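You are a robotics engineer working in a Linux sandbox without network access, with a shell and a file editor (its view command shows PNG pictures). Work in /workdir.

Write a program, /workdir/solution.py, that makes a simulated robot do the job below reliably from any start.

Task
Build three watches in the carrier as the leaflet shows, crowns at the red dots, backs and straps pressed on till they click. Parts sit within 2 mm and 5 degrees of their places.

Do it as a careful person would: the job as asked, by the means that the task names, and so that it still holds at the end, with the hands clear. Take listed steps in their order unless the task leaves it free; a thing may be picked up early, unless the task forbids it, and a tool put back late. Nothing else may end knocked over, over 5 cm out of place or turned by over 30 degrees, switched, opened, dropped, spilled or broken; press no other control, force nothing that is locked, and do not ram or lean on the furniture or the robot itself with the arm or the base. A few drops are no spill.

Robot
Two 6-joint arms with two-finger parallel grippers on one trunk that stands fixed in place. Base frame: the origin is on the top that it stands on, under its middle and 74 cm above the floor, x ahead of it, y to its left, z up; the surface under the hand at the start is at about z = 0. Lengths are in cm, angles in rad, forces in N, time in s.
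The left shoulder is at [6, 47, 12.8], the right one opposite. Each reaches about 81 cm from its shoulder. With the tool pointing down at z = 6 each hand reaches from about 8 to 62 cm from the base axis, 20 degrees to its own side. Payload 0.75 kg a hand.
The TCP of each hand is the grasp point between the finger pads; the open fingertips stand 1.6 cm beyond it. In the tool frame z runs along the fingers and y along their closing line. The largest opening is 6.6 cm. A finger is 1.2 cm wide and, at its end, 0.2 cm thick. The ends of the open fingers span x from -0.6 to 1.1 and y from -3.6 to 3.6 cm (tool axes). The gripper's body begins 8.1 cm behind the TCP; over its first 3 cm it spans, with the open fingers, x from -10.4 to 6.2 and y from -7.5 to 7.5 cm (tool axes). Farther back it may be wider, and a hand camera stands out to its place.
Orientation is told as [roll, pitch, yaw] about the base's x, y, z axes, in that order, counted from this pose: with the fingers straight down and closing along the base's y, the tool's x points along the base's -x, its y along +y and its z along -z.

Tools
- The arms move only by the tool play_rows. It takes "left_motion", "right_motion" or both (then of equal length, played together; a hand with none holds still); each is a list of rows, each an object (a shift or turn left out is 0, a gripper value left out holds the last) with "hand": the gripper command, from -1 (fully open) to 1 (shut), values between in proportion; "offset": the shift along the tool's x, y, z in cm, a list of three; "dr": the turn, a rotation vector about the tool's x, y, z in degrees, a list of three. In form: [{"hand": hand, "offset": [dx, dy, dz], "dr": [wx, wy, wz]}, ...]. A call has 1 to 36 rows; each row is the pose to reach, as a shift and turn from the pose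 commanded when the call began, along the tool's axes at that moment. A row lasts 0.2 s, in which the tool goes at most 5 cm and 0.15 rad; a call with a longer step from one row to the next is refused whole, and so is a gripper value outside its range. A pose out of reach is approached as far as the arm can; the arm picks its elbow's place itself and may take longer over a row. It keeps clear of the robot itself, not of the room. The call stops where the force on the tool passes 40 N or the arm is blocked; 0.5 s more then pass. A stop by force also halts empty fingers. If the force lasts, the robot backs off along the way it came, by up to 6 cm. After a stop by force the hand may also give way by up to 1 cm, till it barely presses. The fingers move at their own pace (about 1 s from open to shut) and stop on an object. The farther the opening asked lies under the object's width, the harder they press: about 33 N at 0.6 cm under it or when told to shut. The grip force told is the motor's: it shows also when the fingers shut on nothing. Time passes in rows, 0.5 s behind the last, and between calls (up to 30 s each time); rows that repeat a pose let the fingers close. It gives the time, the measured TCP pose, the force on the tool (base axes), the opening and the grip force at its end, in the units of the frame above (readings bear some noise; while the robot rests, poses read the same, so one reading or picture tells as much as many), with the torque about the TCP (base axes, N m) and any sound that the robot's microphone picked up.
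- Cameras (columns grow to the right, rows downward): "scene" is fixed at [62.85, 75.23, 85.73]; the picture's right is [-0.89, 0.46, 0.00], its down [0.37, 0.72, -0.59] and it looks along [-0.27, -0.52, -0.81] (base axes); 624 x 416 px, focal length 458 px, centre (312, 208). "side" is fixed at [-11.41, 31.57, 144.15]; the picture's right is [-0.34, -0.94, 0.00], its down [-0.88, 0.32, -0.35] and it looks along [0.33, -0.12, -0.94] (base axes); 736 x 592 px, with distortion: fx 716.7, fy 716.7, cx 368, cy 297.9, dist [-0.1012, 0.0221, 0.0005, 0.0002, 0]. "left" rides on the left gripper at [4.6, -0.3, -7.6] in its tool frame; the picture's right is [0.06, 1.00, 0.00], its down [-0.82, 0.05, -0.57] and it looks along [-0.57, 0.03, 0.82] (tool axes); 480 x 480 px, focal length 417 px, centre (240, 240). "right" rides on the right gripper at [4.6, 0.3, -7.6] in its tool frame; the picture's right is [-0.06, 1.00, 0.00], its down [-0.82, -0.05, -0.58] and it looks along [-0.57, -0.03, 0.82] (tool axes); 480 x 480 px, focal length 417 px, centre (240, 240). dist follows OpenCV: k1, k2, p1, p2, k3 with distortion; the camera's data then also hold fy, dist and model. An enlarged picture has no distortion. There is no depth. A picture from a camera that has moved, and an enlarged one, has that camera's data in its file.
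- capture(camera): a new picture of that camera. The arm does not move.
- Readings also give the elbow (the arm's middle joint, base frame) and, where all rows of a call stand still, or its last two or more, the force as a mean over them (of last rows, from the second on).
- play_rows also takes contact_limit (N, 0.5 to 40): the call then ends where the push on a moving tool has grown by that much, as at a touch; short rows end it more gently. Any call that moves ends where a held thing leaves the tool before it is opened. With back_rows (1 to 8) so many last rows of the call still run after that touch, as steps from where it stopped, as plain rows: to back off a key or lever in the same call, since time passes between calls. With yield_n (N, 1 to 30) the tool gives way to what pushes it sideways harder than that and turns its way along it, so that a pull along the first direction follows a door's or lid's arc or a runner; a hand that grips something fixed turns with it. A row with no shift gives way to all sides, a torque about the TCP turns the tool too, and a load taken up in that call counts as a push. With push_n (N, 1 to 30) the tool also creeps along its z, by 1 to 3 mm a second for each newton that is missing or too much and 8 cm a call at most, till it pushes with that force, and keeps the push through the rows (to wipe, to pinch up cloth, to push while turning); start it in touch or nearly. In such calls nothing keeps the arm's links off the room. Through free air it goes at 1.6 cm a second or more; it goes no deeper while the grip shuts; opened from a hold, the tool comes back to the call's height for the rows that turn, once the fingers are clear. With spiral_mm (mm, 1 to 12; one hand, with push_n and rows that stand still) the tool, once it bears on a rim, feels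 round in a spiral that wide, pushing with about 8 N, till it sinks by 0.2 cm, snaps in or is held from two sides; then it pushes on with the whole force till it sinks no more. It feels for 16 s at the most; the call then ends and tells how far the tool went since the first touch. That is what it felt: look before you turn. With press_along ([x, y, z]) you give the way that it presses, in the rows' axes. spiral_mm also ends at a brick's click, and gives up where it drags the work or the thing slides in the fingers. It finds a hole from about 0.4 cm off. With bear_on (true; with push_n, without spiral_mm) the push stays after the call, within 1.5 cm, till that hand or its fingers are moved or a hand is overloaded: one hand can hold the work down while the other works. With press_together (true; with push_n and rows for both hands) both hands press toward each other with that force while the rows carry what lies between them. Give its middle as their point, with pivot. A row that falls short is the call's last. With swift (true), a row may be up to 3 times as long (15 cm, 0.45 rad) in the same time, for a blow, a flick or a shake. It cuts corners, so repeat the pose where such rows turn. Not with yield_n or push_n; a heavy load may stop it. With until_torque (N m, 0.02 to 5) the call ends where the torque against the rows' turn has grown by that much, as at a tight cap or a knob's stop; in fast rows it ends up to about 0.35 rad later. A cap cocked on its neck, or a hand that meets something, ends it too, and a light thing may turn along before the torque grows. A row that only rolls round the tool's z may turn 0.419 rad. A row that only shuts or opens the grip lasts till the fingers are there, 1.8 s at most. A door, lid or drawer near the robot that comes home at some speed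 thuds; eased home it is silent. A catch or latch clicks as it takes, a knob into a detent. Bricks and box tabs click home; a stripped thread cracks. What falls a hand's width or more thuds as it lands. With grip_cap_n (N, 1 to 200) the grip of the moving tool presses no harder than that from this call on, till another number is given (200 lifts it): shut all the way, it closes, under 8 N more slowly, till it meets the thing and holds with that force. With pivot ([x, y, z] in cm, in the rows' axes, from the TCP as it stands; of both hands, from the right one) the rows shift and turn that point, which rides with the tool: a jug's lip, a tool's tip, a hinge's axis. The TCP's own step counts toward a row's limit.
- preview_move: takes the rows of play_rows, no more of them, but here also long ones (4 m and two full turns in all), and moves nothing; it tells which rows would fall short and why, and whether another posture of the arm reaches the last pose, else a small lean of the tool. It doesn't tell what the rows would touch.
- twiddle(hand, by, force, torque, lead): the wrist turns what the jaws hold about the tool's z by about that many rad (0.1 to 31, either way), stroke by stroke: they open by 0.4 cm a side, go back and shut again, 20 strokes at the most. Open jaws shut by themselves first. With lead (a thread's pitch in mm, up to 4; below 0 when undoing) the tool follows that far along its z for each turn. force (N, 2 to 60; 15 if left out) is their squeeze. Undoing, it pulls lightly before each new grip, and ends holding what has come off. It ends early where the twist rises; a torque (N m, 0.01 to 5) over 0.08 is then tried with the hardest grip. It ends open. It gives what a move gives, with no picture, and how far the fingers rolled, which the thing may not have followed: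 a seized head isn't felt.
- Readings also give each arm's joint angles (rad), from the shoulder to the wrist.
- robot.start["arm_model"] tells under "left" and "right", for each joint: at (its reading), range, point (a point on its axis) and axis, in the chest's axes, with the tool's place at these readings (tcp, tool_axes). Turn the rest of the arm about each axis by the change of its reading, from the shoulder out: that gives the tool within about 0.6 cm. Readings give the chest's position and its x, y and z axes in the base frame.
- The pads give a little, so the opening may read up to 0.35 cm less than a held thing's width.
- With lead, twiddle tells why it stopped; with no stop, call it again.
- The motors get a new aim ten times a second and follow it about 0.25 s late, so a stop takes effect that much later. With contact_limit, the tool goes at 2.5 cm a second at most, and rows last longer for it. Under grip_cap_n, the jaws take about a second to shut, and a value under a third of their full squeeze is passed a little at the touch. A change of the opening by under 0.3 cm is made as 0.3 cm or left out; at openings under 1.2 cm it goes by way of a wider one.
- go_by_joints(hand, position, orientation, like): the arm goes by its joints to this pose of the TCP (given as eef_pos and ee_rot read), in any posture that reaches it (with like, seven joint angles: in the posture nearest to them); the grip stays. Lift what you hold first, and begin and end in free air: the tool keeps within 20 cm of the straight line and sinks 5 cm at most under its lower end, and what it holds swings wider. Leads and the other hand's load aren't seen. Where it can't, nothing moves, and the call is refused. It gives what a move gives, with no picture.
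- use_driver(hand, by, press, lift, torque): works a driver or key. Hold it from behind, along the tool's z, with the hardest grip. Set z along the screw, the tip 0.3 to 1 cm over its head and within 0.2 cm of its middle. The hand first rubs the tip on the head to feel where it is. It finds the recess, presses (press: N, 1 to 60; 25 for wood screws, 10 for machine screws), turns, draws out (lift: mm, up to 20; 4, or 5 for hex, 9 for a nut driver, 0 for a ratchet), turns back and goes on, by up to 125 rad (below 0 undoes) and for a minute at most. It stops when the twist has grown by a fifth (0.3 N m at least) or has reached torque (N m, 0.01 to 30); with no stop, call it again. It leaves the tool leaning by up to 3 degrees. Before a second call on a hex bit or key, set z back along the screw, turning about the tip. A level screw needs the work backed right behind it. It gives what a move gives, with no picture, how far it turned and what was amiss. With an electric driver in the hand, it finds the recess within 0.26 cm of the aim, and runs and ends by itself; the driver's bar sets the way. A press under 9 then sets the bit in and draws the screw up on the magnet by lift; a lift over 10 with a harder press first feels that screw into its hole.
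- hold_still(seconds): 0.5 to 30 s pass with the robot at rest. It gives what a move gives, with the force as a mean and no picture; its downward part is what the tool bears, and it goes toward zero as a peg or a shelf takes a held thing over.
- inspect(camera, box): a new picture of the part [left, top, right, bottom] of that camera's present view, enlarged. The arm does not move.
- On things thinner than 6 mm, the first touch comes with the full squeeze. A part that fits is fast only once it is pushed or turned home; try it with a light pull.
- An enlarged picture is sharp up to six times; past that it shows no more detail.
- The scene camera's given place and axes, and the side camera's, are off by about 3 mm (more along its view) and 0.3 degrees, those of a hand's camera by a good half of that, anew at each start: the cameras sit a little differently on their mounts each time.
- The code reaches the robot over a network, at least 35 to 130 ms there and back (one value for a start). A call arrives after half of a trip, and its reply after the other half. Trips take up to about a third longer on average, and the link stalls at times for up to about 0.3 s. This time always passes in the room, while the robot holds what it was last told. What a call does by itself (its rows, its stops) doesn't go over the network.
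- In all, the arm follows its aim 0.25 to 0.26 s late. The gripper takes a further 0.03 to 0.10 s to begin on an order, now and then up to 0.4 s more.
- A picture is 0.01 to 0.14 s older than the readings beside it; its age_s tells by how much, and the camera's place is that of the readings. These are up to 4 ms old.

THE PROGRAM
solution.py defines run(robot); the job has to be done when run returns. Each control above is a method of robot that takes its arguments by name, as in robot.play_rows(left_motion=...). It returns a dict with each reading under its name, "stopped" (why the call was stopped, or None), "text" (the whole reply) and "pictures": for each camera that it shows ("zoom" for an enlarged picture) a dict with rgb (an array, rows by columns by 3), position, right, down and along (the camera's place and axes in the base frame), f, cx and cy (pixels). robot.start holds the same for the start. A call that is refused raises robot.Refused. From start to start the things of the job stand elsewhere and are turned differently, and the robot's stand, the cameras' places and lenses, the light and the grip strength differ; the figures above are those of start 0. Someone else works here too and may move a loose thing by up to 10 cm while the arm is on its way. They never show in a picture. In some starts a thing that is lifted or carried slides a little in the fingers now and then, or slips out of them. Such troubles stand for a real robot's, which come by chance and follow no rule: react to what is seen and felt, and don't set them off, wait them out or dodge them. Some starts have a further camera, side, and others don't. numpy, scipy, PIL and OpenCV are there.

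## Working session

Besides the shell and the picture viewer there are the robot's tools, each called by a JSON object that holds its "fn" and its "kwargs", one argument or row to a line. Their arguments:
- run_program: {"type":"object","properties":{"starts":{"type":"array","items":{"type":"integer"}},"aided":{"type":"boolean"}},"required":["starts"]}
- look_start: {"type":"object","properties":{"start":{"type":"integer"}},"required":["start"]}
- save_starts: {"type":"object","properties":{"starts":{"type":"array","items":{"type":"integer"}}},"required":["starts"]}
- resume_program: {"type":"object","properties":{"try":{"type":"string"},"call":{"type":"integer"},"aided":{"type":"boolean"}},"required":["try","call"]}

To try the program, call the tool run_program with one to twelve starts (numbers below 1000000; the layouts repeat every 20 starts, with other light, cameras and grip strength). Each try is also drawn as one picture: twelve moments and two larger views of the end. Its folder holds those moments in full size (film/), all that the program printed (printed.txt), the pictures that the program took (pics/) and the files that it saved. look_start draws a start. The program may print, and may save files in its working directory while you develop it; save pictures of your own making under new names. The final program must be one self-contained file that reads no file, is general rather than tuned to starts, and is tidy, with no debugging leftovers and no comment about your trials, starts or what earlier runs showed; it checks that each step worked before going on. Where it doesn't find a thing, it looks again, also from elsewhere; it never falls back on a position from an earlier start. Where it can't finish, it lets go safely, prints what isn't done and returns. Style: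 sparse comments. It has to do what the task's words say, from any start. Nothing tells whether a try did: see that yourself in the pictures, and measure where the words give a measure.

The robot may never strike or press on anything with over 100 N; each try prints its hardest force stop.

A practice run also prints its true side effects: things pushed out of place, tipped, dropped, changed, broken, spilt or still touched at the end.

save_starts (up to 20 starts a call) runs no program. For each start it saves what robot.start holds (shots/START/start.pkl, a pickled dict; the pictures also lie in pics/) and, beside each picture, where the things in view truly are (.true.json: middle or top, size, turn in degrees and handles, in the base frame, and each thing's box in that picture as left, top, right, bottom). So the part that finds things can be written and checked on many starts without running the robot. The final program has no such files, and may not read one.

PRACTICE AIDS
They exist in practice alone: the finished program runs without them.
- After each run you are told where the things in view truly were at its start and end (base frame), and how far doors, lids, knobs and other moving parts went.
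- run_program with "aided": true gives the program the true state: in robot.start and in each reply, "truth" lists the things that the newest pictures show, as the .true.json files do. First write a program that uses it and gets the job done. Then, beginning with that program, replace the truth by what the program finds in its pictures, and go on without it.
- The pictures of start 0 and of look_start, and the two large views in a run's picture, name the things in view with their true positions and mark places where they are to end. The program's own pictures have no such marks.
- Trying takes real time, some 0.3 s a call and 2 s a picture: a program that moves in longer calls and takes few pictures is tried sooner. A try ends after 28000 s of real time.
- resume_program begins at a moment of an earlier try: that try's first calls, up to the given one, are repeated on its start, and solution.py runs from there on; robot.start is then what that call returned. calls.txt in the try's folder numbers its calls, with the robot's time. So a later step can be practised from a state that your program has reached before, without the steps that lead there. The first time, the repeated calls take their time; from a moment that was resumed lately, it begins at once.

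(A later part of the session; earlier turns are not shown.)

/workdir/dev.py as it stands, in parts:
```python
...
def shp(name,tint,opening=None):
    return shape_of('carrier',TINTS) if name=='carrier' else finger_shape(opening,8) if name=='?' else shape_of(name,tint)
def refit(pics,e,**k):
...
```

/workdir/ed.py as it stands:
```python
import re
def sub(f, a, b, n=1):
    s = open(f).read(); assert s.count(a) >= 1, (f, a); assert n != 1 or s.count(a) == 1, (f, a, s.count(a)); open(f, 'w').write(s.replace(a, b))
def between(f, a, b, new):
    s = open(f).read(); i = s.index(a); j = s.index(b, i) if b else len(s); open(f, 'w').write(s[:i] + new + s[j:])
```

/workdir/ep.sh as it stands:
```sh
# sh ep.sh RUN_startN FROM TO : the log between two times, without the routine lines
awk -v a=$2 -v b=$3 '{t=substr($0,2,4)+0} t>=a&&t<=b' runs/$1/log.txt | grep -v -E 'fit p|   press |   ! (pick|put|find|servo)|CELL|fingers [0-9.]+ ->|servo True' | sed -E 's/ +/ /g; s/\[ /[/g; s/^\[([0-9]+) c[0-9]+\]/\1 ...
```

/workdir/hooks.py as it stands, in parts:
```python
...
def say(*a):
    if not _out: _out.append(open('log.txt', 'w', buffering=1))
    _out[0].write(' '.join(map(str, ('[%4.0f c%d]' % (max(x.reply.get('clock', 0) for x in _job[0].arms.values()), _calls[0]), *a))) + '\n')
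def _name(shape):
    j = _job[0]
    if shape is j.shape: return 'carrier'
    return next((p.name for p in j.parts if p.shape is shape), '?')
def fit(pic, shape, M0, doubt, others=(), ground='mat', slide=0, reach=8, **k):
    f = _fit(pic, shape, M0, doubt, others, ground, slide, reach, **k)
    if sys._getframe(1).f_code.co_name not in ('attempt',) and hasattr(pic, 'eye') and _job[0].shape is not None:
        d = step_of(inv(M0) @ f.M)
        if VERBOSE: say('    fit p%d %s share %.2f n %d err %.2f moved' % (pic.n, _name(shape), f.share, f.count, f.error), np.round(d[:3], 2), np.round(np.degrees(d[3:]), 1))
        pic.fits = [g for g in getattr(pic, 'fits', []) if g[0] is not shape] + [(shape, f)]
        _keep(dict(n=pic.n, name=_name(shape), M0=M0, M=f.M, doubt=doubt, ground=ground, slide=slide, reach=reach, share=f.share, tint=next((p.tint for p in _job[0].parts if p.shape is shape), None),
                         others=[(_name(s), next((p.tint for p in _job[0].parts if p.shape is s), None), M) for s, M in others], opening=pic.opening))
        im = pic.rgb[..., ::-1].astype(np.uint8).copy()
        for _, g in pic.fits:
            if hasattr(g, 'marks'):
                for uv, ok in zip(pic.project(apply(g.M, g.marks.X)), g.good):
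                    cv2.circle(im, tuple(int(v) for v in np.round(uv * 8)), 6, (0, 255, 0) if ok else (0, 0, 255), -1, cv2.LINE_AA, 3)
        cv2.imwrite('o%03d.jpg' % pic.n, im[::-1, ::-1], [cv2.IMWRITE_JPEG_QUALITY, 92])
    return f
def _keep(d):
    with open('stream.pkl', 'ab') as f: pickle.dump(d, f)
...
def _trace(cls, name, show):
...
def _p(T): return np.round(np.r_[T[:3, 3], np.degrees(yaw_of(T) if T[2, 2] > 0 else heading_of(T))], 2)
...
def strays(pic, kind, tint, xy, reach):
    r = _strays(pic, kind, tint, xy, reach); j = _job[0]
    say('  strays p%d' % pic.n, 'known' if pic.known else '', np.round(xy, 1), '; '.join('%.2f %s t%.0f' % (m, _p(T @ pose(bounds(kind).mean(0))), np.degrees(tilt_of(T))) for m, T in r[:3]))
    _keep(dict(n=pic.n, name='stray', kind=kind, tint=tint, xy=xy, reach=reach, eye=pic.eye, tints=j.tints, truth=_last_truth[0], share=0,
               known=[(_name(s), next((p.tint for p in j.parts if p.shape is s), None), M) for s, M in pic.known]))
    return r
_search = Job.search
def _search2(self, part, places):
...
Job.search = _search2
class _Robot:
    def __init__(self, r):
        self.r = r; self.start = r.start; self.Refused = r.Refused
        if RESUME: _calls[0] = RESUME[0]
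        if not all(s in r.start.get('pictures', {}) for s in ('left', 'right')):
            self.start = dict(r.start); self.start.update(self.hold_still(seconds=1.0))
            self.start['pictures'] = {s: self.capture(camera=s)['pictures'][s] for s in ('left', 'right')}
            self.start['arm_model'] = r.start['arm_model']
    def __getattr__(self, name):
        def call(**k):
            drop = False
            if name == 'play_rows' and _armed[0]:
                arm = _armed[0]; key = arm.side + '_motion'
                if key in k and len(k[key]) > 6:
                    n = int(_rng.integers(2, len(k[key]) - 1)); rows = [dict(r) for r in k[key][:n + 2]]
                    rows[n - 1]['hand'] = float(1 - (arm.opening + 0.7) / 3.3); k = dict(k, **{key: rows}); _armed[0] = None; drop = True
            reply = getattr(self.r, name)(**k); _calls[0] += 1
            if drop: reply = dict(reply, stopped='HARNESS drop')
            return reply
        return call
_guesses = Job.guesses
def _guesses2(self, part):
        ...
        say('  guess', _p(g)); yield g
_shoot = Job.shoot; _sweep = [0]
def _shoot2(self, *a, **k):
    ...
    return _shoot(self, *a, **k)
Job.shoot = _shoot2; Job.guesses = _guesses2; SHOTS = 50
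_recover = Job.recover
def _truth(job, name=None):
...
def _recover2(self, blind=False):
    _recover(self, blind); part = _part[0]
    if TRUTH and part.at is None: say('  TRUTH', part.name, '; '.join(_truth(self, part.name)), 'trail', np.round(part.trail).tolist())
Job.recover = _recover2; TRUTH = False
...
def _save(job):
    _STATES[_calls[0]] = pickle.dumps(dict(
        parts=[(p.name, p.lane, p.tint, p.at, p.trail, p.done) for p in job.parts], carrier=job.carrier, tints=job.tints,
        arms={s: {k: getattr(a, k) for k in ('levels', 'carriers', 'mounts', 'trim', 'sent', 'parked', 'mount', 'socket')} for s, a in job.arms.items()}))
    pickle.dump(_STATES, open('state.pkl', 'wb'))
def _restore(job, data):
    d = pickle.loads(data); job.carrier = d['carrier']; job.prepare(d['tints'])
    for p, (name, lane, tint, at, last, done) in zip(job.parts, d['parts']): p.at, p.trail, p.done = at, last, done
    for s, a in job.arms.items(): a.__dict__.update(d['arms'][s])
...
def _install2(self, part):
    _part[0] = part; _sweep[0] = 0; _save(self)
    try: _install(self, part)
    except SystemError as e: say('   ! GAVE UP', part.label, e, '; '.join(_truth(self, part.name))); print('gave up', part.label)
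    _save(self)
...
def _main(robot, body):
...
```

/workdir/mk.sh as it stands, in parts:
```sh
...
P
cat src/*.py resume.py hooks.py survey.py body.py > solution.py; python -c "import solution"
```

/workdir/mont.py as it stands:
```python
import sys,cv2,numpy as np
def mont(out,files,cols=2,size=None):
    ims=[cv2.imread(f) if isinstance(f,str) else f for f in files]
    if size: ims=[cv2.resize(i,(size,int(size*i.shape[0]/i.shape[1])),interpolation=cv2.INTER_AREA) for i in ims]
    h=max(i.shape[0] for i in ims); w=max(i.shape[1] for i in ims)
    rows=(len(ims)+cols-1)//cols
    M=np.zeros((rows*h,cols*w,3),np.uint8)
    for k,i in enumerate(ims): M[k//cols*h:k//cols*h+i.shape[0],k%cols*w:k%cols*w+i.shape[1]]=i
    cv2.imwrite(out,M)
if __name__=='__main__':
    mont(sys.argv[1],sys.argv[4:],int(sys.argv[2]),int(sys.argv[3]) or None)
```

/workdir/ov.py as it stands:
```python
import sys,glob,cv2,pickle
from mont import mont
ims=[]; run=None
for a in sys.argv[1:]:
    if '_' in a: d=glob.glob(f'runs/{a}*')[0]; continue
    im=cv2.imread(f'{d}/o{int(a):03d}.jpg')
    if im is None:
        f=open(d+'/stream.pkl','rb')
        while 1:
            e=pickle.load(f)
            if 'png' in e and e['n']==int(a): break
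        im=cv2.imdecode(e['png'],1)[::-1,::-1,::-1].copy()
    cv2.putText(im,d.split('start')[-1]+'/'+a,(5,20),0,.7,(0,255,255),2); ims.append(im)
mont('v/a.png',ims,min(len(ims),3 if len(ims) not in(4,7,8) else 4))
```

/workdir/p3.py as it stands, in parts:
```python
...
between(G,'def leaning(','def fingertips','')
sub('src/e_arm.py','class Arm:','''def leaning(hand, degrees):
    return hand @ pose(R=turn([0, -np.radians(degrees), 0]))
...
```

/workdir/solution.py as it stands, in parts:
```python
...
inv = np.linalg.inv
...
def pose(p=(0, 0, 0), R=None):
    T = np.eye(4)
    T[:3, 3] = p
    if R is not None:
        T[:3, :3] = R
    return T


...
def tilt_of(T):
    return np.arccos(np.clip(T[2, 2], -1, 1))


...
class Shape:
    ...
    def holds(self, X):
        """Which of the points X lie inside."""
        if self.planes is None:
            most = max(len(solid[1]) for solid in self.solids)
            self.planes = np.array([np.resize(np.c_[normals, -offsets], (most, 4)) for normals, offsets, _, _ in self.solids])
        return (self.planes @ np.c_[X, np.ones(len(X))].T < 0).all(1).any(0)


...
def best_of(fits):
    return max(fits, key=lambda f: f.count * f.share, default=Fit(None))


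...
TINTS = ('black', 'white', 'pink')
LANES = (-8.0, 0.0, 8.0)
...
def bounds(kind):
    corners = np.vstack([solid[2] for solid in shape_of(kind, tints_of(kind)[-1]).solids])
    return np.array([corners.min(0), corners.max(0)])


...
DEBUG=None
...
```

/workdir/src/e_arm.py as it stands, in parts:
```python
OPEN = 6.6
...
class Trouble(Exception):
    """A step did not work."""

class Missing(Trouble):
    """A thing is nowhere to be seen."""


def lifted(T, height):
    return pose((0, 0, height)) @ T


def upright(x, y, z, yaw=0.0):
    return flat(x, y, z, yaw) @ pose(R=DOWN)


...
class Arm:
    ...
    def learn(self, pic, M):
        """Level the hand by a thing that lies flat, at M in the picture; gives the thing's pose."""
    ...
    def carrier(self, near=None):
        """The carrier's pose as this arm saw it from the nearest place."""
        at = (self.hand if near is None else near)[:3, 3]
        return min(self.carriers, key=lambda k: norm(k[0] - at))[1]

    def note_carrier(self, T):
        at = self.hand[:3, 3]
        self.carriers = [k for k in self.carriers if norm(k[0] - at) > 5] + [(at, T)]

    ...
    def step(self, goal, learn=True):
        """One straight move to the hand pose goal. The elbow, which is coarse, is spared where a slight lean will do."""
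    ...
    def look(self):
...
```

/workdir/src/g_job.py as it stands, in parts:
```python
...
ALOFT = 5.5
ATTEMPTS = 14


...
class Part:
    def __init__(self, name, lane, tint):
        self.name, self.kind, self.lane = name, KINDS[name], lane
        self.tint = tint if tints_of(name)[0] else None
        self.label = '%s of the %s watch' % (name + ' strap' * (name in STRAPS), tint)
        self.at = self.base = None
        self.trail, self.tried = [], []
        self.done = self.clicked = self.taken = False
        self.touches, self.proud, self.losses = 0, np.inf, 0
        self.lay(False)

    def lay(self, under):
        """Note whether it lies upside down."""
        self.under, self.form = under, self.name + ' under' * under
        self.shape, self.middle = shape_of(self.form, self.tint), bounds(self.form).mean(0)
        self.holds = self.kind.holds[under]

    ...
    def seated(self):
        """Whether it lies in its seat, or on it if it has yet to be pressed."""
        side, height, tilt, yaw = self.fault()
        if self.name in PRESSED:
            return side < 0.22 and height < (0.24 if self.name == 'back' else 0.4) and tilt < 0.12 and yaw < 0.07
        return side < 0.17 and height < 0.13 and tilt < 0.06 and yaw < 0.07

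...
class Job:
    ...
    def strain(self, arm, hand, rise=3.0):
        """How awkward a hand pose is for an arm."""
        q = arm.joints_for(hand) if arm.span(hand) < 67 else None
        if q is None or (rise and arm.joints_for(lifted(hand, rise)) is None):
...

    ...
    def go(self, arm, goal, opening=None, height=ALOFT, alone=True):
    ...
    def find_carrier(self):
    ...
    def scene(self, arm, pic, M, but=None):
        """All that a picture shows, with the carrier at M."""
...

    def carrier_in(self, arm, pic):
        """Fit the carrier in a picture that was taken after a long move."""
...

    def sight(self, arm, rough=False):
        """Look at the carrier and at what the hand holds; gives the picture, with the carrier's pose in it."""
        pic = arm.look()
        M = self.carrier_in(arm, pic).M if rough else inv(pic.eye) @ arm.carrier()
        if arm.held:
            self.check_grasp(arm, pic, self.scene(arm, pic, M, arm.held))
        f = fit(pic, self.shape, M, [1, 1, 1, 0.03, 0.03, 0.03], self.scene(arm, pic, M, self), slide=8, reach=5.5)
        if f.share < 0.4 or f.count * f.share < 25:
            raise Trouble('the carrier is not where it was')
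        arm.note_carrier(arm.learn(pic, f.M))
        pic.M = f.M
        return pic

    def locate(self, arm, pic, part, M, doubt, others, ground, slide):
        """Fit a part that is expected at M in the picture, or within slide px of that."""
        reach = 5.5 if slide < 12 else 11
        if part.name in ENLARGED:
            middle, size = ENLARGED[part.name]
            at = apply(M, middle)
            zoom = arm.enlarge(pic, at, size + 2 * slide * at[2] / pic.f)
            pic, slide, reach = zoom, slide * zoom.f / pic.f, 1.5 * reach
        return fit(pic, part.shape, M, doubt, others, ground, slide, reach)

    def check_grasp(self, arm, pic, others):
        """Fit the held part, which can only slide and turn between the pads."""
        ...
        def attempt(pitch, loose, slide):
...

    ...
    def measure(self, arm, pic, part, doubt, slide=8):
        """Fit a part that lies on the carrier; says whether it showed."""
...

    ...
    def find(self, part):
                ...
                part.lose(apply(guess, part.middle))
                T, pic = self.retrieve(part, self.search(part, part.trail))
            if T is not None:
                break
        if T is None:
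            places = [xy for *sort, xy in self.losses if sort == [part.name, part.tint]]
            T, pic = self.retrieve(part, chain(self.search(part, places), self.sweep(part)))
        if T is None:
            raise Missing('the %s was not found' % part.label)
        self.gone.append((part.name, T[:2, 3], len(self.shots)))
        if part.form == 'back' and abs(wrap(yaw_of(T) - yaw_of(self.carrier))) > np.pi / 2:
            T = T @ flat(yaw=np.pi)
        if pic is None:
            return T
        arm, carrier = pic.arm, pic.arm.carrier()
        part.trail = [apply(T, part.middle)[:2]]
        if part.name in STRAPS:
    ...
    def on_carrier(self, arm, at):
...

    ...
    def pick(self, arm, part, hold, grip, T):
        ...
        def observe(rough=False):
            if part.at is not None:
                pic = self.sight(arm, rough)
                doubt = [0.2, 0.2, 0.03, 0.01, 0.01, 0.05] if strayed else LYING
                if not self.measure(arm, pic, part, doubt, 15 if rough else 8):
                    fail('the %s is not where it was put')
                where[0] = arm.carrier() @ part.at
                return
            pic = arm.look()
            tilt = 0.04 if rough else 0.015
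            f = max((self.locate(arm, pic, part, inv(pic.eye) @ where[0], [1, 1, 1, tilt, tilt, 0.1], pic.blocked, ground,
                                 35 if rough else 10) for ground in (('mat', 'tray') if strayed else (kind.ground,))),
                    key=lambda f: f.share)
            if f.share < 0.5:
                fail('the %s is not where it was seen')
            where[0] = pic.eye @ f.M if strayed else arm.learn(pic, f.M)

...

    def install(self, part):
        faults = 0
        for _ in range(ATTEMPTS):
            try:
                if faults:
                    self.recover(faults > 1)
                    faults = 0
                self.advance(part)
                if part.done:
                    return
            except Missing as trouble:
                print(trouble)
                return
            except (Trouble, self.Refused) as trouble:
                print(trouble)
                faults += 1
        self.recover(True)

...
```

```bash
cd /workdir && cat > p4.py <<'EOF'
from ed import *
G='src/g_job.py'
between(G,'    def sight(self','    def locate(','''    def sight(self, arm, rough=False, needed=True):
        """Look at the carrier and at what the hand holds; gives the picture, with the carrier's pose in it."""
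        pic = arm.look()
        pic.M = inv(pic.eye) @ arm.carrier()
        M = self.carrier_in(arm, pic).M if rough else pic.M
        if arm.held:
            self.check_grasp(arm, pic, self.scene(arm, pic, M, arm.held))
        f = fit(pic, self.shape, M, [1, 1, 1, 0.03, 0.03, 0.03], self.scene(arm, pic, M, self), slide=8, reach=5.5)
        if f.share > 0.4 and f.count * f.share > 25:
            arm.note_carrier(arm.learn(pic, f.M))
            pic.M = f.M
        elif needed:
            raise Trouble('the carrier is not where it was')
        return pic

''')
sub(G,'''        return fit(pic, part.shape, M, doubt, others, ground, slide, reach)
''','''        f = fit(pic, part.shape, M, doubt, others, ground, slide, reach)
        if part.name == 'holed' and 0.45 < f.share < 0.92:
            # One hole may have been taken for the next.
            rival = best_of(fit(pic, part.shape, f.M @ pose((0, y, 0)), doubt, others, ground, 0, 5.5) for y in (-0.7, 0.7))
            f = rival if rival.share > f.share + 0.06 and rival.count > f.count else f
        return f
''')
sub(G,'pic = self.sight(arm, rough)\n                doubt','pic = self.sight(arm, rough, False)\n                doubt')
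sub(G,'            self.sight(arm, rough)\n            slid','            self.sight(arm, rough, rough or spot is None)\n            slid')
between(G,'    def install(self',None,'''    def attempt(self, step, *args):
        """Take a step; says whether it went without trouble."""
        try:
            step(*args)
        except (Trouble, self.Refused, ValueError) as trouble:
            print(trouble)
            return False
        return True

    def let_go(self):
        return any(self.attempt(self.recover, blind) for blind in (False, True, True))

    def install(self, part):
        part.missed = False
        for _ in range(ATTEMPTS):
            if not self.attempt(self.advance, part):
                self.let_go()
            if part.done or part.missed:
                return

    def look_over(self, lane):
        """Look at a finished watch; what does not sit right is no longer done."""
        case, *_, back, buckle, holed = (p for p in self.parts if p.lane == lane)
        hands = [(arm, self.on_carrier(arm, upright(lane, 0, 5.5, yaw) @ pose((2, 0, 0))))
                 for arm in self.arms.values() for yaw in (0, np.pi)]
        arm, hand = min(hands, key=lambda pair: self.strain(*pair) + 0.5 * pair[0].parked)
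        self.go(arm, hand, OPEN)
        pic = self.sight(arm, True)
        for part in (back, buckle, holed):
            at = part.at
            if self.measure(arm, pic, part, [0.3, 0.3, 0.2, 0.05, 0.05, 0.05], 15) and not part.seated():
                part.done, part.touches = False, 0
            else:
                part.at = at

    def build(self):
        if not any(self.attempt(self.find_carrier) or not self.let_go() for _ in range(2)):
            return
        for _ in range(ROUNDS):
            for k, part in enumerate(self.parts):
                if not part.done and all(p.done for p in self.parts[:k] if p.lane == part.lane):
                    self.install(part)
            for lane in LANES:
                if all(p.done for p in self.parts if p.lane == lane):
                    self.attempt(self.look_over, lane)
            if all(p.done for p in self.parts):
                return

    def finish(self):
        self.let_go()
        for arm in self.arms.values():
            self.attempt(self.park, arm) or self.let_go()
        undone = [p.label for p in self.parts if not p.done] if self.parts else ['everything']
        print('not done: ' + ', '.join(undone) if undone else 'the three watches are built')
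''')
sub(G,"ATTEMPTS = 14\n","ATTEMPTS, ROUNDS = 12, 3\n")
sub(G,"""            raise Missing('the %s was not found' % part.label)""","""            part.missed = True
            raise Trouble('the %s was not found' % part.label)""")
sub(G,"self.done = self.clicked = self.taken = False","self.done = self.clicked = self.taken = self.missed = False")
between('src/e_arm.py','class Missing','def lifted','')
EOF
python p4.py
cat > final.py <<'EOF'


def run(robot):
    job = Job(robot)
    try:
        job.build()
    finally:
        job.finish()
EOF
cat > fin.sh <<'EOF'
cd /workdir
cat src/*.py final.py | grep -v DEBUG > solution.py; python -c "import solution"
EOF
python - <<'E'
from ed import *
H='hooks.py'
between(H,'def _name(shape)','def fit(','''_shape_of = shape_of
def shape_of(kind, tint=None):
    s = _shape_of(kind, tint); s.key = (kind, tint); return s
def _key(shape): return getattr(shape, 'key', ('?', None))
def _name(shape): return _key(shape)[0]
''')
between(H,"        _keep(dict(n=pic.n, name=_name(shape)","        im = pic.rgb",'''        _keep(dict(n=pic.n, name=_name(shape), M0=M0, M=f.M, doubt=doubt, ground=ground, slide=slide, reach=reach, share=f.share, tint=_key(shape)[1],
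                         others=[(*_key(s), M) for s, M in others], opening=pic.opening))
''')
sub(H,"if sys._getframe(1).f_code.co_name not in ('attempt',) and hasattr(pic, 'eye') and _job[0].shape is not None:","if sys._getframe(1).f_code.co_name not in ('attempt', 'strays', 'fit_pair') and hasattr(pic, 'eye') and _job[0].shape is not None:")
sub(H,"known=[(_name(s), next((p.tint for p in j.parts if p.shape is s), None), M) for s, M in pic.known]))","known=[(*_key(s), M) for s, M in pic.known]))")
sub(H,"say('  strays p%d' % pic.n,","say('  strays p%d' % pic.n, kind,")
between(H,"_search = Job.search","class _Robot",'''_fit_pair = fit_pair
def fit_pair(pics, kind, tint, T):
    m, R = _fit_pair(pics, kind, tint, T)
    if m > 0.8: say('    pair p%d' % pics[1].n, kind, '%.2f' % m, _p(R @ pose(bounds(kind).mean(0))), 't%.0f' % np.degrees(tilt_of(R)))
    _keep(dict(n=pics[1].n, name='pair', kind=kind, tint=tint, start=T, T=R, share=m, eyes=[p.eye for p in pics], truth=_last_truth[0], known=[[(*_key(s), M) for s, M in p.known] for p in pics]))
    return m, R
_trace(Job, 'examine', lambda s, r, arm, part, guess, heading: say('  EXAMINED p%d' % _n[0], part.form, 'none' if r[0] is None else '%s t%.0f' % (_p(r[0] @ pose(part.middle)), np.degrees(tilt_of(r[0])))))
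_trace(Job, 'check_side', lambda s, r, arm, part, T: say('  SIDE p%d' % _n[0], part.form))
_trace(Job, 'look_over', lambda s, r, lane: say(' LOOKED p%d' % _n[0], lane, [p.done for p in s.parts if p.lane == lane]))
_turn_over = Job.turn_over; FLIP = 0
def _turn_over2(self, arm):
    part = arm.held; part.fake = False
    _turn_over(self, arm)
    say('  TURNED', part.label, 'p%d' % _n[0])
    if TRUTH: say('  TRUTH', part.name, '; '.join(_truth(self, part.name)), 'trail', np.round(part.trail).tolist())
Job.turn_over = _turn_over2
_lay = Part.lay
def _lay2(self, under):
    _lay(self, under)
    if getattr(self, 'fake', False): self.under, self.holds = True, self.kind.holds[1]
Part.lay = _lay2
_attempt = Job.attempt
def _attempt2(self, step, *args):
    def wrapped(*a):
        try: step(*a)
        except ValueError: say(traceback.format_exc()); raise
    return _attempt(self, wrapped, *args)
Job.attempt = _attempt2
''')
between(H,"_guesses = Job.guesses","_shoot = ",'')
sub(H,"Job.guesses = _guesses2; ","")
sub(H,"if TRUTH and part.at is None:","if TRUTH and part and part.at is None:")
sub(H,"p.at, p.trail, p.done = at, last, done","p.at, p.trail, p.done, p.taken, p.clicked = at, last, done, at is not None, done")
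sub(H,"_part[0] = part; _sweep[0] = 0; _save(self)","_part[0] = part; _sweep[0] = 0; _save(self); part.fake = _rng.random() < FLIP and not part.taken; part.lay(part.under and not part.fake)")
sub(H,"    _save(self)\nJob.install","    _sweep[0] = -99; _save(self)\nJob.install")
sub('dev.py',"shape_of('carrier',TINTS) if name=='carrier'","shape_of('carrier',tint or TINTS) if name=='carrier'")
E
cat > body_main.py <<'EOF'
VERBOSE=True; SHOTS=60; TRUTH=True
def print(*a): say('   P', *a); sys.stdout.write(' '.join(map(str, a))[:110] + '\n')
def body(job):
    try: job.build()
    finally: job.finish()
def run(robot): _main(robot, body)
EOF
cat > body_drop.py <<'EOF'
VERBOSE=True; SHOTS=24; TRUTH=True; DROP=0.6; ROUNDS=1
def print(*a): say('   P', *a)
def body(job):
    job.find_carrier()
    for part in job.parts:
        if not part.done and (part.base is None or part.base.done): job.install(part)
    sys.stdout.write('missing %s\n' % [p.label for p in job.parts if not p.done])
def run(robot): _main(robot, body)
EOF
sed 's/DROP=0.6/FLIP=0.5/' body_drop.py > body_flip.py
cp body_main.py body.py; sh mk.sh; cat > lint.py <<'EOF'
import ast,builtins,sys
src=open('solution.py').read(); t=ast.parse(src)
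names={n.id for n in ast.walk(t) if isinstance(n,ast.Name) and isinstance(n.ctx,ast.Store)}|{n.name for n in ast.walk(t) if isinstance(n,(ast.FunctionDef,ast.ClassDef))}|{a.arg for n in ast.walk(t) if isinstance(n,ast.arguments) for a in n.args+n.kwonlyargs+[x for x in (n.vararg,n.kwarg) if x]}|{(a.asname or a.name) for n in ast.walk(t) if isinstance(n,(ast.Import,ast.ImportFrom)) for a in n.names}|{n.name for n in ast.walk(t) if isinstance(n,ast.ExceptHandler)}|set(dir(builtins))
print('undefined',{(n.id,n.lineno) for n in ast.walk(t) if isinstance(n,ast.Name) and n.id not in names})
loads={n.id for n in ast.walk(t) if isinstance(n,ast.Name) and isinstance(n.ctx,ast.Load)}|{n.attr for n in ast.walk(t) if isinstance(n,ast.Attribute) and isinstance(n.ctx,ast.Load)}
print('unused',{n.id for n in ast.walk(t) if isinstance(n,ast.Name) and isinstance(n.ctx,ast.Store)}-loads,{n.name for n in ast.walk(t) if isinstance(n,ast.FunctionDef)}-loads,{n.attr for n in ast.walk(t) if isinstance(n,ast.Attribute) and isinstance(n.ctx,ast.Store)}-loads)
attrs={n.attr for n in ast.walk(t) if isinstance(n,ast.Attribute) and isinstance(n.ctx,ast.Store)}|{n.name for n in ast.walk(t) if isinstance(n,ast.FunctionDef)}
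print('attrs',{(n.attr,n.lineno) for n in ast.walk(t) if isinstance(n,ast.Attribute) and isinstance(n.value,ast.Name) and n.value.id in('self','arm','part','pic','hold','kind','marks','f','like','p','job') and n.attr not in attrs})
print('long',[i+1 for i,l in enumerate(src.split('\n')) if len(l)>132])
EOF
sh fin.sh; python lint.py; sh mk.sh
```

```text
undefined set()
unused {'_'} {'__init__', 'run'} set()
attrs {('endswith', 483), ('startswith', 498), ('split', 484)}
long [647]
```

```bash
cd /workdir && python - <<'E'
from ed import *
G='src/g_job.py'
between(G,'    def build(self)','    def finish','''    def build(self):
        for _ in range(ROUNDS):
            if not (self.parts or self.attempt(self.find_carrier)):
                self.let_go()
                continue
            for k, part in enumerate(self.parts):
                if not part.done and all(p.done for p in self.parts[:k] if p.lane == part.lane):
                    self.install(part)
            for lane in LANES:
                if all(p.done for p in self.parts if p.lane == lane):
                    self.attempt(self.look_over, lane)
            if all(p.done for p in self.parts):
                return

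''')
E
sh mk.sh; cp -r src src_v5
```

```text
(no output)
```

{"fn": "run_program", "kwargs": {
  "starts": [80,83,85,87],
  "aided": true
}}

```text
start 80: the program ran to its end; ended at 1257 s after 889 calls; force stops 0; side effects: none; picture: runs/045_start80/film.png
truly, at the start (base frame, cm): black watch case middle [32.7, 29.3, 0.5], turned -119.0 degrees; framed main board middle [49.9, 45.0, 1.5], turned -85.0 degrees; silver watch cell middle [42.4, 44.3, 1.5], turned -85.0 degrees; white watch case middle [37.7, 59.0, 0.5], turned 56.0 degrees; framed main board middle [50.6, 37.5, 1.5], turned -85.0 degrees; silver watch cell middle [43.1, 36.8, 1.5], turned -85.0 degrees; pink watch case middle [30.7, 43.9, 0.5], turned 101.0 degrees; framed main board middle [51.3, 30.1, 1.5], turned -85.0 degrees; silver watch cell middle [43.8, 29.3, 1.5], turned -85.0 degrees; black back cover middle [19.3, -26.0, 1.6], turned -111.0 degrees; black buckle strap middle [31.0, -29.8, 1.4], turned -111.0 degrees; black holed strap middle [30.6, -34.5, 1.3], turned -111.0 degrees; white back cover middle [24.6, -12.0, 1.6], turned -111.0 degrees; white buckle strap middle [37.4, -12.5, 1.4], turned -111.0 degrees; white holed strap middle [37.1, -17.3, 1.3], turned -111.0 degrees; pink back cover middle [22.0, -19.0, 1.6], turned -111.0 degrees
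truly, at the end (base frame, cm): black watch case middle [35.0, 17.9, 1.9], turned -90.0 degrees; framed main board middle [34.9, 1.9, 1.9], turned -90.0 degrees; silver watch cell middle [34.7, 18.0, 2.0], turned -91.0 degrees; white watch case middle [35.0, 9.9, 1.9], turned -90.0 degrees; framed main board middle [35.0, 18.0, 1.9], turned -90.0 degrees; silver watch cell middle [34.7, 10.1, 2.0], turned -90.0 degrees; pink watch case middle [35.0, 1.8, 1.9], turned -90.0 degrees; framed main board middle [35.0, 10.1, 1.9], turned -90.0 degrees; silver watch cell middle [34.5, 1.9, 2.0], turned -91.0 degrees; black back cover middle [35.0, 18.0, 2.6], turned -91.0 degrees; black buckle strap middle [28.1, 18.1, 2.2], turned -90.0 degrees; black holed strap middle [43.3, 18.1, 2.1], turned -89.0 degrees; white back cover middle [35.0, 10.0, 2.6], turned -90.0 degrees; white buckle strap middle [28.0, 10.0, 2.2], turned -89.0 degrees; white holed strap middle [43.2, 10.0, 2.1], turned -91.0 degrees; pink back cover middle [35.0, 2.0, 2.6], turned -90.0 degrees
the left arm was stopped: stopped in row 4 (left hand): the held thing left the tool; the commanded pose is no
the three watches are built
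real 1275.8464748859406

start 83: the program ran to its end; ended at 1421 s after 1023 calls; force stops 3, the hardest at 42 N; side effects: none; picture: runs/045_start83/film.png
truly, at the start (base frame, cm): black watch case middle [40.0, 39.2, 0.5], turned 13.0 degrees; framed main board middle [48.2, 24.4, 1.5], turned -84.0 degrees; silver watch cell middle [40.6, 23.7, 1.5], turned -84.0 degrees; white watch case middle [15.8, -4.9, 0.5], turned 157.0 degrees; framed main board middle [48.9, 16.9, 1.5], turned -84.0 degrees; silver watch cell middle [41.3, 16.2, 1.5], turned -84.0 degrees; pink watch case middle [15.6, 24.0, 0.5], turned -62.0 degrees; framed main board middle [49.6, 9.5, 1.5], turned -84.0 degrees; silver watch cell middle [42.0, 8.7, 1.5], turned -84.0 degrees; black back cover middle [23.5, -46.9, 1.6], turned -112.0 degrees; black buckle strap middle [35.1, -50.9, 1.4], turned -112.0 degrees; black holed strap middle [34.6, -55.7, 1.3], turned -112.0 degrees; white back cover middle [29.0, -33.0, 1.6], turned -112.0 degrees; white buckle strap middle [41.8, -33.8, 1.4], turned -112.0 degrees; white holed strap middle [41.4, -38.5, 1.3], turned -112.0 degrees; pink back cover middle [26.2, -40.0, 1.6], turned -112.0 degrees
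truly, at the end (base frame, cm): black watch case middle [35.0, -2.2, 1.9], turned -90.0 degrees; white watch case middle [35.0, -10.2, 1.9], turned -90.0 degrees; pink watch case middle [35.0, -18.2, 1.9], turned -90.0 degrees; black back cover middle [35.0, -2.0, 2.6], turned -90.0 degrees; black buckle strap middle [28.1, -2.1, 2.2], turned -90.0 degrees; black holed strap middle [43.3, -2.1, 2.1], turned -90.0 degrees; white back cover middle [35.0, -10.0, 2.6], turned -90.0 degrees; white buckle strap middle [28.0, -10.0, 2.2], turned -90.0 degrees; white holed strap middle [43.3, -10.0, 2.1], turned -90.0 degrees; pink back cover middle [35.0, -18.0, 2.6], turned -90.0 degrees; pink buckle strap middle [28.0, -18.1, 2.2], turned -90.0 degrees; pink holed strap middle [43.3, -18.0, 2.1], turned -90.0 degrees; strap rest middle [34.1, -43.1, 0.7], turned -112.0 degrees; board rest middle [45.1, 16.6, 0.7], turned -84.0 degrees
the right arm was stopped: stopped in row 5 (right hand): the held thing left the tool; the commanded pose is 
the three watches are built
real 1449.817049741745

start 85: the program ran to its end; ended at 1677 s after 1176 calls; force stops 0; side effects: none; picture: runs/045_start85/film.png
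truly, at the start (base frame, cm): black watch case middle [30.9, 50.4, 0.5], turned 108.0 degrees; framed main board middle [41.9, 35.3, 1.5], turned -82.0 degrees; silver watch cell middle [34.4, 34.3, 1.5], turned -82.0 degrees; white watch case middle [26.1, 21.3, 0.5], turned 179.0 degrees; framed main board middle [42.9, 27.9, 1.5], turned -82.0 degrees; silver watch cell middle [35.4, 26.9, 1.5], turned -82.0 degrees; pink watch case middle [21.4, 33.3, 0.5], turned -114.0 degrees; framed main board middle [44.0, 20.5, 1.5], turned -82.0 degrees; silver watch cell middle [36.4, 19.4, 1.5], turned -82.0 degrees; black back cover middle [23.1, -43.4, 1.6], turned -78.0 degrees; black buckle strap middle [35.0, -40.3, 1.4], turned -78.0 degrees; black holed strap middle [37.2, -44.6, 1.3], turned -78.0 degrees; white back cover middle [20.0, -28.7, 1.6], turned -78.0 degrees; white buckle strap middle [31.2, -22.3, 1.4], turned -78.0 degrees; white holed strap middle [33.4, -26.5, 1.3], turned -78.0 degrees; pink back cover middle [21.6, -36.1, 1.6], turned -78.0 degrees
truly, at the end (base frame, cm): black watch case middle [30.0, 7.9, 1.9], turned -90.0 degrees; white watch case middle [30.0, -0.2, 1.9], turned -90.0 degrees; pink watch case middle [30.0, -8.2, 1.9], turned -90.0 degrees; black back cover middle [30.0, 8.0, 2.6], turned -90.0 degrees; black buckle strap middle [22.7, 8.0, 2.2], turned -90.0 degrees; black holed strap middle [38.3, 8.0, 2.1], turned -90.0 degrees; white back cover middle [30.0, 0.0, 2.6], turned -90.0 degrees; white buckle strap middle [23.1, 0.0, 2.2], turned -90.0 degrees; white holed strap middle [38.3, 0.0, 2.1], turned -90.0 degrees; pink back cover middle [30.0, -8.0, 2.6], turned -90.0 degrees; pink buckle strap middle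 [23.1, -8.0, 2.2], turned -90.0 degrees; pink holed strap middle [38.3, -8.1, 2.1], turned -91.0 degrees; strap rest middle [29.9, -34.3, 0.7], turned -78.0 degrees; board rest middle [39.2, 27.4, 0.7], turned -82.0 degrees
the right arm was stopped: stopped in row 5 (right hand): the held thing left the tool; the commanded pose is 
the cell of the white watch has slid in the fingers
the back of the black watch is not where it was put
the right arm was stopped: stopped in row 6 (right hand): the held thing left the tool; the commanded pose is 
the fingers did not get down round the buckle strap of the black watch
the fingers missed the buckle strap of the black watch
the right arm was stopped: stopped in row 5 (right hand): the held thing left the tool; the commanded pose is 
the right arm was stopped: stopped in row 5 (right hand): the held thing left the tool; the commanded pose is 
the left arm was stopped: stopped in row 5 (left hand): the held thing left the tool; the commanded pose is no
the three watches are built
real 1705.3930037021637

start 87: the program ran to its end; ended at 1442 s after 930 calls; force stops 0; side effects: none; picture: runs/045_start87/film.png
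truly, at the start (base frame, cm): black watch case middle [9.7, 30.1, 0.5], turned -82.0 degrees; framed main board middle [39.6, 51.5, 1.5], turned -90.0 degrees; silver watch cell middle [32.0, 51.6, 1.5], turned -90.0 degrees; white watch case middle [19.9, 38.5, 0.5], turned -42.0 degrees; framed main board middle [39.5, 44.0, 1.5], turned -90.0 degrees; silver watch cell middle [31.9, 44.1, 1.5], turned -90.0 degrees; pink watch case middle [56.1, 32.2, 0.5], turned -54.0 degrees; framed main board middle [39.5, 36.5, 1.5], turned -90.0 degrees; silver watch cell middle [31.9, 36.6, 1.5], turned -90.0 degrees; black back cover middle [21.3, -27.1, 1.6], turned -95.0 degrees; black buckle strap middle [33.5, -27.6, 1.4], turned -95.0 degrees; black holed strap middle [34.4, -32.3, 1.3], turned -95.0 degrees; white back cover middle [22.6, -12.2, 1.6], turned -95.0 degrees; white buckle strap middle [35.2, -9.3, 1.4], turned -95.0 degrees; white holed strap middle [36.1, -14.0, 1.3], turned -95.0 degrees; pink back cover middle [22.0, -19.7, 1.6], turned -95.0 degrees
truly, at the end (base frame, cm): black watch case middle [25.0, 17.9, 1.9], turned -90.0 degrees; framed main board middle [24.9, 2.0, 1.9], turned -90.0 degrees; silver watch cell middle [24.6, 18.1, 2.0], turned -90.0 degrees; white watch case middle [25.0, 9.9, 1.9], turned -90.0 degrees; framed main board middle [25.0, 18.1, 1.9], turned -90.0 degrees; silver watch cell middle [24.6, 2.1, 2.0], turned -90.0 degrees; pink watch case middle [25.0, 1.8, 1.9], turned -90.0 degrees; framed main board middle [25.0, 10.0, 1.9], turned -89.0 degrees; silver watch cell middle [24.6, 10.0, 2.0], turned -90.0 degrees; black back cover middle [25.0, 18.0, 2.6], turned -89.0 degrees; black buckle strap middle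 [18.0, 18.1, 2.2], turned -91.0 degrees; black holed strap middle [33.2, 18.1, 2.1], turned -90.0 degrees; white back cover middle [25.0, 10.0, 2.6], turned -89.0 degrees; white buckle strap middle [18.0, 10.0, 2.2], turned -89.0 degrees; white holed strap middle [33.3, 10.0, 2.1], turned -90.0 degrees; pink back cover middle [25.0, 2.0, 2.6], turned -90.0 degrees
the three watches are built
real 1481.1696608066559
```

```bash
cd /workdir && grep -n -E "INSTALL|LOOKED" runs/045_start85/log.txt | cut -c1-90 | sed -n '9,22p'
```

```text
512:[ 686 c538] INSTALL cell of the white watch True real 728 MB 175
551:[ 745 c576] INSTALL back of the pink watch True real 784 MB 175
652:[ 887 c661] INSTALL back of the black watch True real 916 MB 175
691:[ 938 c695] INSTALL back of the white watch True real 964 MB 175
731:[ 996 c733] INSTALL buckle strap of the pink watch True real 1024 MB 183
936:[1246 c891] INSTALL buckle strap of the black watch True real 1280 MB 183
980:[1314 c939] INSTALL buckle strap of the white watch True real 1352 MB 190
1056:[1404 c1004] INSTALL holed strap of the pink watch True real 1442 MB 193
1216:[1586 c1129] INSTALL holed strap of the black watch True real 1625 MB 199
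1255:[1644 c1167] INSTALL holed strap of the white watch True real 1681 MB 199
1263:[1655 c1170]  LOOKED p435 -8.0 [True, True, True, True, True, True]
1269:[1658 c1172]  LOOKED p436 0.0 [True, True, True, True, True, True]
1275:[1670 c1175]  LOOKED p437 8.0 [True, True, True, True, True, True]
```

```bash
cd /workdir && sed -n '731,936p' runs/045_start85/log.txt | grep -v -E "fit p|   ! (pick|put|find|servo)|CELL|servo True" | sed -E 's/ +/ /g; s/\[ /[/g; s/^\[([0-9]+) c[0-9]+\]/\1/; s/ of the (\w+) watch/ \1/' | cut -c1-150 | tail -62; sed -n '1256,1275p' runs/045_start85/log.txt | cut -c1-120 | sed -E 's/ +/ /g'
```

```text
1030 pair p308 buckle 1.63 [34.4 -38.9 1.92 -81.12] t3
1030 pair p308 buckle 1.65 [34.39 -38.9 1.93 -81.03] t3
1030 EXAMINED p308 buckle [34.37 -38.9 1.93 -81. ] t2
1036 SIDE p310 buckle
1036 FOUND buckle strap black [38.88 -38.2 1.32 -81. ] p310
1044 fingers 3.20 -> 3.35 0.0 [36.01 -38.67 4.91 9.24]
1051 servo False p315 [0.29 0.11 0.42] [0.2 -0.8 0.3] r 31
1051 P the fingers did not get down round the buckle strap black
1053 TRUTH buckle black [34.3, -38.5, 1.4] y-80.0 t0; white [31.2, -22.3, 1.4] y-78.0 t0; pink [23.1, -7.9, 2.2] y-91.0 t0 trail [[34.0, -39.0]]
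1056 strays p316 buckle [34.4 -38.8] 1.84 [34.9 -38.96 1.19 -81.03] t5; 1.79 [36.07 -45.23 1.82 101.81] t4; 1.73 [34.69 -45.43 2.13 -80.76] t10
1063 strays p317 buckle [34.9 -39. ] 1.91 [34.51 -38.84 1.42 -80.36] t2; 1.75 [35.81 -38.6 1.27 99.05] t1
1063 strays p318 buckle [34.9 -39. ] 1.90 [34.54 -38.92 1.58 -80.84] t1; 1.83 [35.86 -38.66 1.74 98.49] t6; 1.54 [33.47 -39.17 1.24 -81.88] t8
1063 pair p318 buckle 1.29 [34.15 -38.71 2.81 -79.66] t7
1063 pair p318 buckle 1.64 [35.79 -38.68 1.68 99.22] t3
1063 pair p318 buckle 1.62 [34.47 -38.87 1.82 -81.03] t3
1063 pair p318 buckle 1.64 [35.82 -38.68 1.68 99.05] t6
1063 pair p318 buckle 1.64 [34.49 -38.88 1.79 -81.01] t3
1063 pair p318 buckle 1.64 [34.47 -38.87 1.81 -81.02] t3
1063 EXAMINED p318 buckle [35.79 -38.68 1.68 99.22] t3
1069 SIDE p320 buckle
1069 FOUND buckle strap black [31.25 -39.44 1.36 99.22] p320
1078 fingers 2.70 -> 2.66 0.0 [35.61 -38.54 4.58 -170.59]
1083 fingers 0.00 -> 2.15 8.5 [35.43 -38.78 0.87 -170.83]
1084 picked buckle strap black right heading 90 lean 6 opening 2.15 8.3 [-0.07 -0. -0.14] [0. -0.1 0. ]
1106 fingers 2.95 -> 2.92 0.0 [21.96 -4.72 1.01 0.52]
1110 seen p328 buckle [12.13 -0.89 -0.65] [0.6 -0.1 0.1] away
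1110 put [4. -3.3]
1122 fingers 3.20 -> 3.3 0.1 [24.31 -3.81 4.04 -2.23]
1134 fingers 0.00 -> 2.51 8.6 [24.18 -3.96 0.89 -2.58]
1135 fingers 3.51 -> 3.51 0.0 [24.26 -3.93 0.92 -2.56]
1135 P the fingers missed the buckle strap black
1136 TRUTH buckle black [22.5, -4.3, 1.3] y89.0 t1; white [31.2, -22.3, 1.4] y-78.0 t0; pink [23.1, -8.1, 2.2] y-89.0 t0 trail [[23.0, -4.0]]
1147 strays p333 buckle known [22.6 -3.8] 1.91 [23.21 -4.75 1.38 87.37] t9; 1.75 [24.05 -4.75 1.77 88.1 ] t10; 1.71 [21.87 -4.69 1.63 -91.49] t17
1160 strays p334 buckle known [23.2 -4.8] 1.08 [24.3 -4.76 1.81 88.15] t2; 0.96 [24.75 -4.86 1.43 89.42] t10; 0.95 [22.96 -4.85 1.2 -89.46] t10
1160 strays p335 buckle known [23.2 -4.8] 1.52 [23.12 -4.85 1.61 87.29] t7; 1.44 [22.09 -4.81 1.59 -91.38] t2
1160 pair p335 buckle 1.15 [24.28 -4.85 1.4 88.2 ] t1
1160 pair p335 buckle 1.09 [24.86 -4.86 1.4 88.26] t4
1160 pair p335 buckle 1.43 [23.11 -4.82 1.45 88.29] t7
1160 pair p335 buckle 1.21 [21.98 -4.77 1.44 -91.84] t1
1160 pair p335 buckle 1.34 [23.3 -4.81 1.42 88.23] t1
1160 pair p335 buckle 1.33 [23.28 -4.81 1.42 88.2 ] t1
1160 EXAMINED p335 buckle [23.11 -4.82 1.45 88.29] t7
1168 SIDE p337 buckle
1168 FOUND buckle strap black [4.11 -12.22 -0.53 179.02] p337
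1187 fingers 2.52 -> 2.6 0.1 [22.41 -4.27 4.22 176.9 ]
1195 servo False p342 [0.08 -0.13 0.31] [-1.4 -0.8 0.2] r 54
1196 fingers 0.00 -> 2.13 7.8 [22.53 -4.06 0.93 177.12]
1198 picked buckle strap black left heading 90 lean 6 opening 2.13 8.7 [-0.1 0. 0.07] [-0. -0.9 0. ]
1218 fingers 2.93 -> 2.93 0.0 [23.66 8.25 2.05 -2.93]
1222 seen p348 buckle [0.03 0.05 0.18] [2.3 0.6 0.4] True
1222 put seat
1234 press [-0.6, 0.6, 7.0] [30.07 8.05 2.38 -92.37]
1235 press [0.3, 0.3, 11.4] [30.07 8.05 2.36 -92.36]
1237 press [-1.8, 3.4, 13.7] [30.08 8.04 2.35 -92.36]
1238 press [2.9, -4.0, 20.7] [30.07 8.06 2.33 -92.36]
1240 press [2.1, -4.2, 23.7] [30.06 8.1 2.35 -92.54]
1241 EVENT ['heard: snap']
1241 press [2.6, -6.1, 28.7] [30.07 8.1 2.31 -92.42]
1243 press [-2.6, 4.6, -3.4] [29.97 8.17 2.32 -92.49]
1246 seen p351 buckle [0. 0.15 -0.01] [0.1 -0. 0.1] True
1246 pressed buckle strap black True
1246 INSTALL buckle strap black True real 1280 MB 183
[1655 c1170] fit p435 carrier share 0.91 n 267 err 0.57 moved [-0. -0.13 0.04] [0. 0.1 0.1]
[1655 c1170] fit p435 carrier share 0.95 n 265 err 0.56 moved [-0. 0. 0.] [-0. 0. 0.]
[1655 c1170] fit p435 back share 1.00 n 67 err 0.22 moved [ 0.01 -0.02 -0.01] [0.2 0.9 0.1]
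[1655 c1170] fit p435 buckle share 0.83 n 38 err 0.25 moved [-0. -0. -0.04] [0.1 0.6 0.8]
[1655 c1170] fit p435 holed share 0.58 n 28 err 0.58 moved [-0.01 0.14 0.02] [0.3 0.3 0.1]
[1655 c1170] fit p435 holed share 0.61 n 29 err 0.59 moved [ 0.01 0.02 -0.01] [-0.2 0.3 0.1]
[1655 c1170] fit p435 holed share 0.60 n 28 err 0.63 moved [ 0.02 0. -0.02] [-0.3 0.3 0.1]
[1655 c1170] LOOKED p435 -8.0 [True, True, True, True, True, True]
[1658 c1172] fit p436 carrier share 0.95 n 188 err 0.45 moved [ 0.01 -0.14 0.09] [-0. 0.1 0. ]
[1658 c1172] fit p436 carrier share 0.92 n 185 err 0.43 moved [ 0. -0. -0.] [ 0. -0. -0.]
[1658 c1172] fit p436 back share 0.98 n 138 err 0.22 moved [ 0.04 0.01 -0.08] [-0. 0.8 0. ]
[1658 c1172] fit p436 buckle share 0.87 n 45 err 0.60 moved [ 0.05 -0. -0.06] [0.4 1.1 0.6]
[1658 c1172] fit p436 holed share 0.98 n 46 err 0.24 moved [ 0.07 0.08 -0.1 ] [-0.3 2.4 -0.5]
[1658 c1172] LOOKED p436 0.0 [True, True, True, True, True, True]
[1670 c1175] fit p437 carrier share 0.88 n 119 err 0.55 moved [0.16 0.06 0.06] [ 1.4 0.5 -0. ]
[1670 c1175] fit p437 carrier share 0.89 n 112 err 0.53 moved [ 0. -0. 0.02] [0.1 0.1 0. ]
[1670 c1175] fit p437 back share 0.96 n 133 err 0.19 moved [ 0.05 0.03 -0.06] [-1.2 0.3 0. ]
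[1670 c1175] fit p437 buckle share 0.86 n 48 err 0.55 moved [ 0.03 -0. 0.07] [-0.8 -0.9 0.5]
[1670 c1175] fit p437 holed share 0.93 n 43 err 0.40 moved [-0.03 0.02 0.04] [ 0.2 -0.6 0.1]
[1670 c1175] LOOKED p437 8.0 [True, True, True, True, True, True]
```

```bash
cd /workdir && ls runs/045_start85/film | tail -4; python ov.py 045_start85 348 351 435 333 335 328
```

```text
08_1053s.png
09_1260s.png
10_1509s.png
11_1677s.png
```

View /workdir/v/a.png

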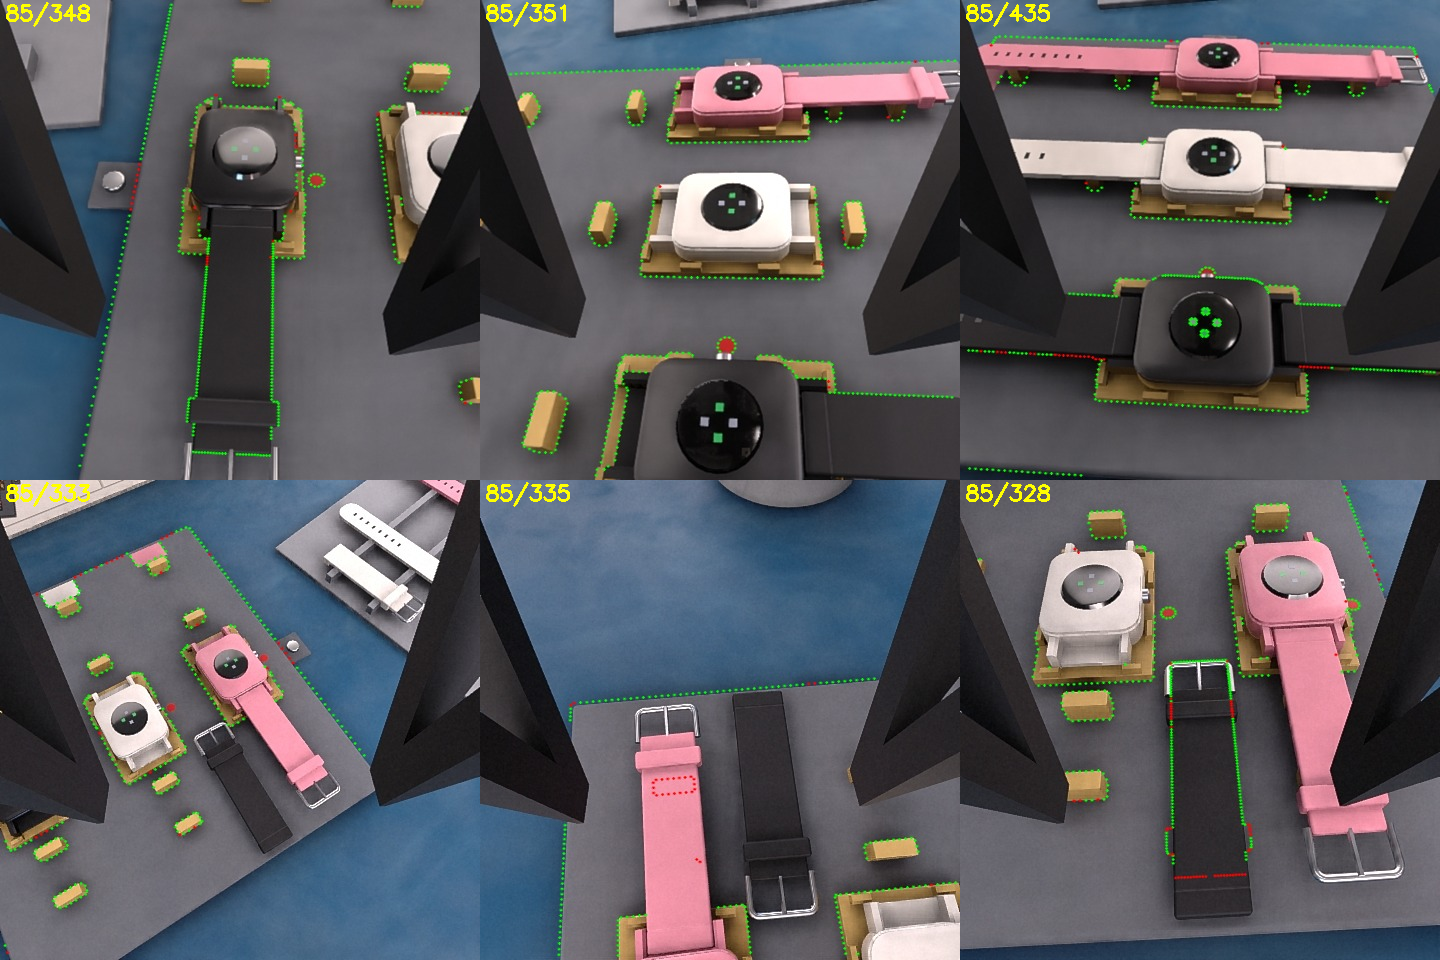

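```bash
cd /workdir && python - <<'E'
import cv2,numpy as np,glob
im=cv2.imread('runs/045_start85/film/11_1677s.png'); print(im.shape)
f=cv2.imread('runs/045_start85/film.png'); print(f.shape)
cv2.imwrite('v/a.png',f[f.shape[0]*55//100:])
E
ls runs/045_start85 | grep -v '^o[0-9]'
```

```text
(400, 640, 3)
(1000, 1280, 3)
calls.txt
film
film.png
log.txt
pics
printed.txt
solution.py
state.pkl
stream.pkl
```

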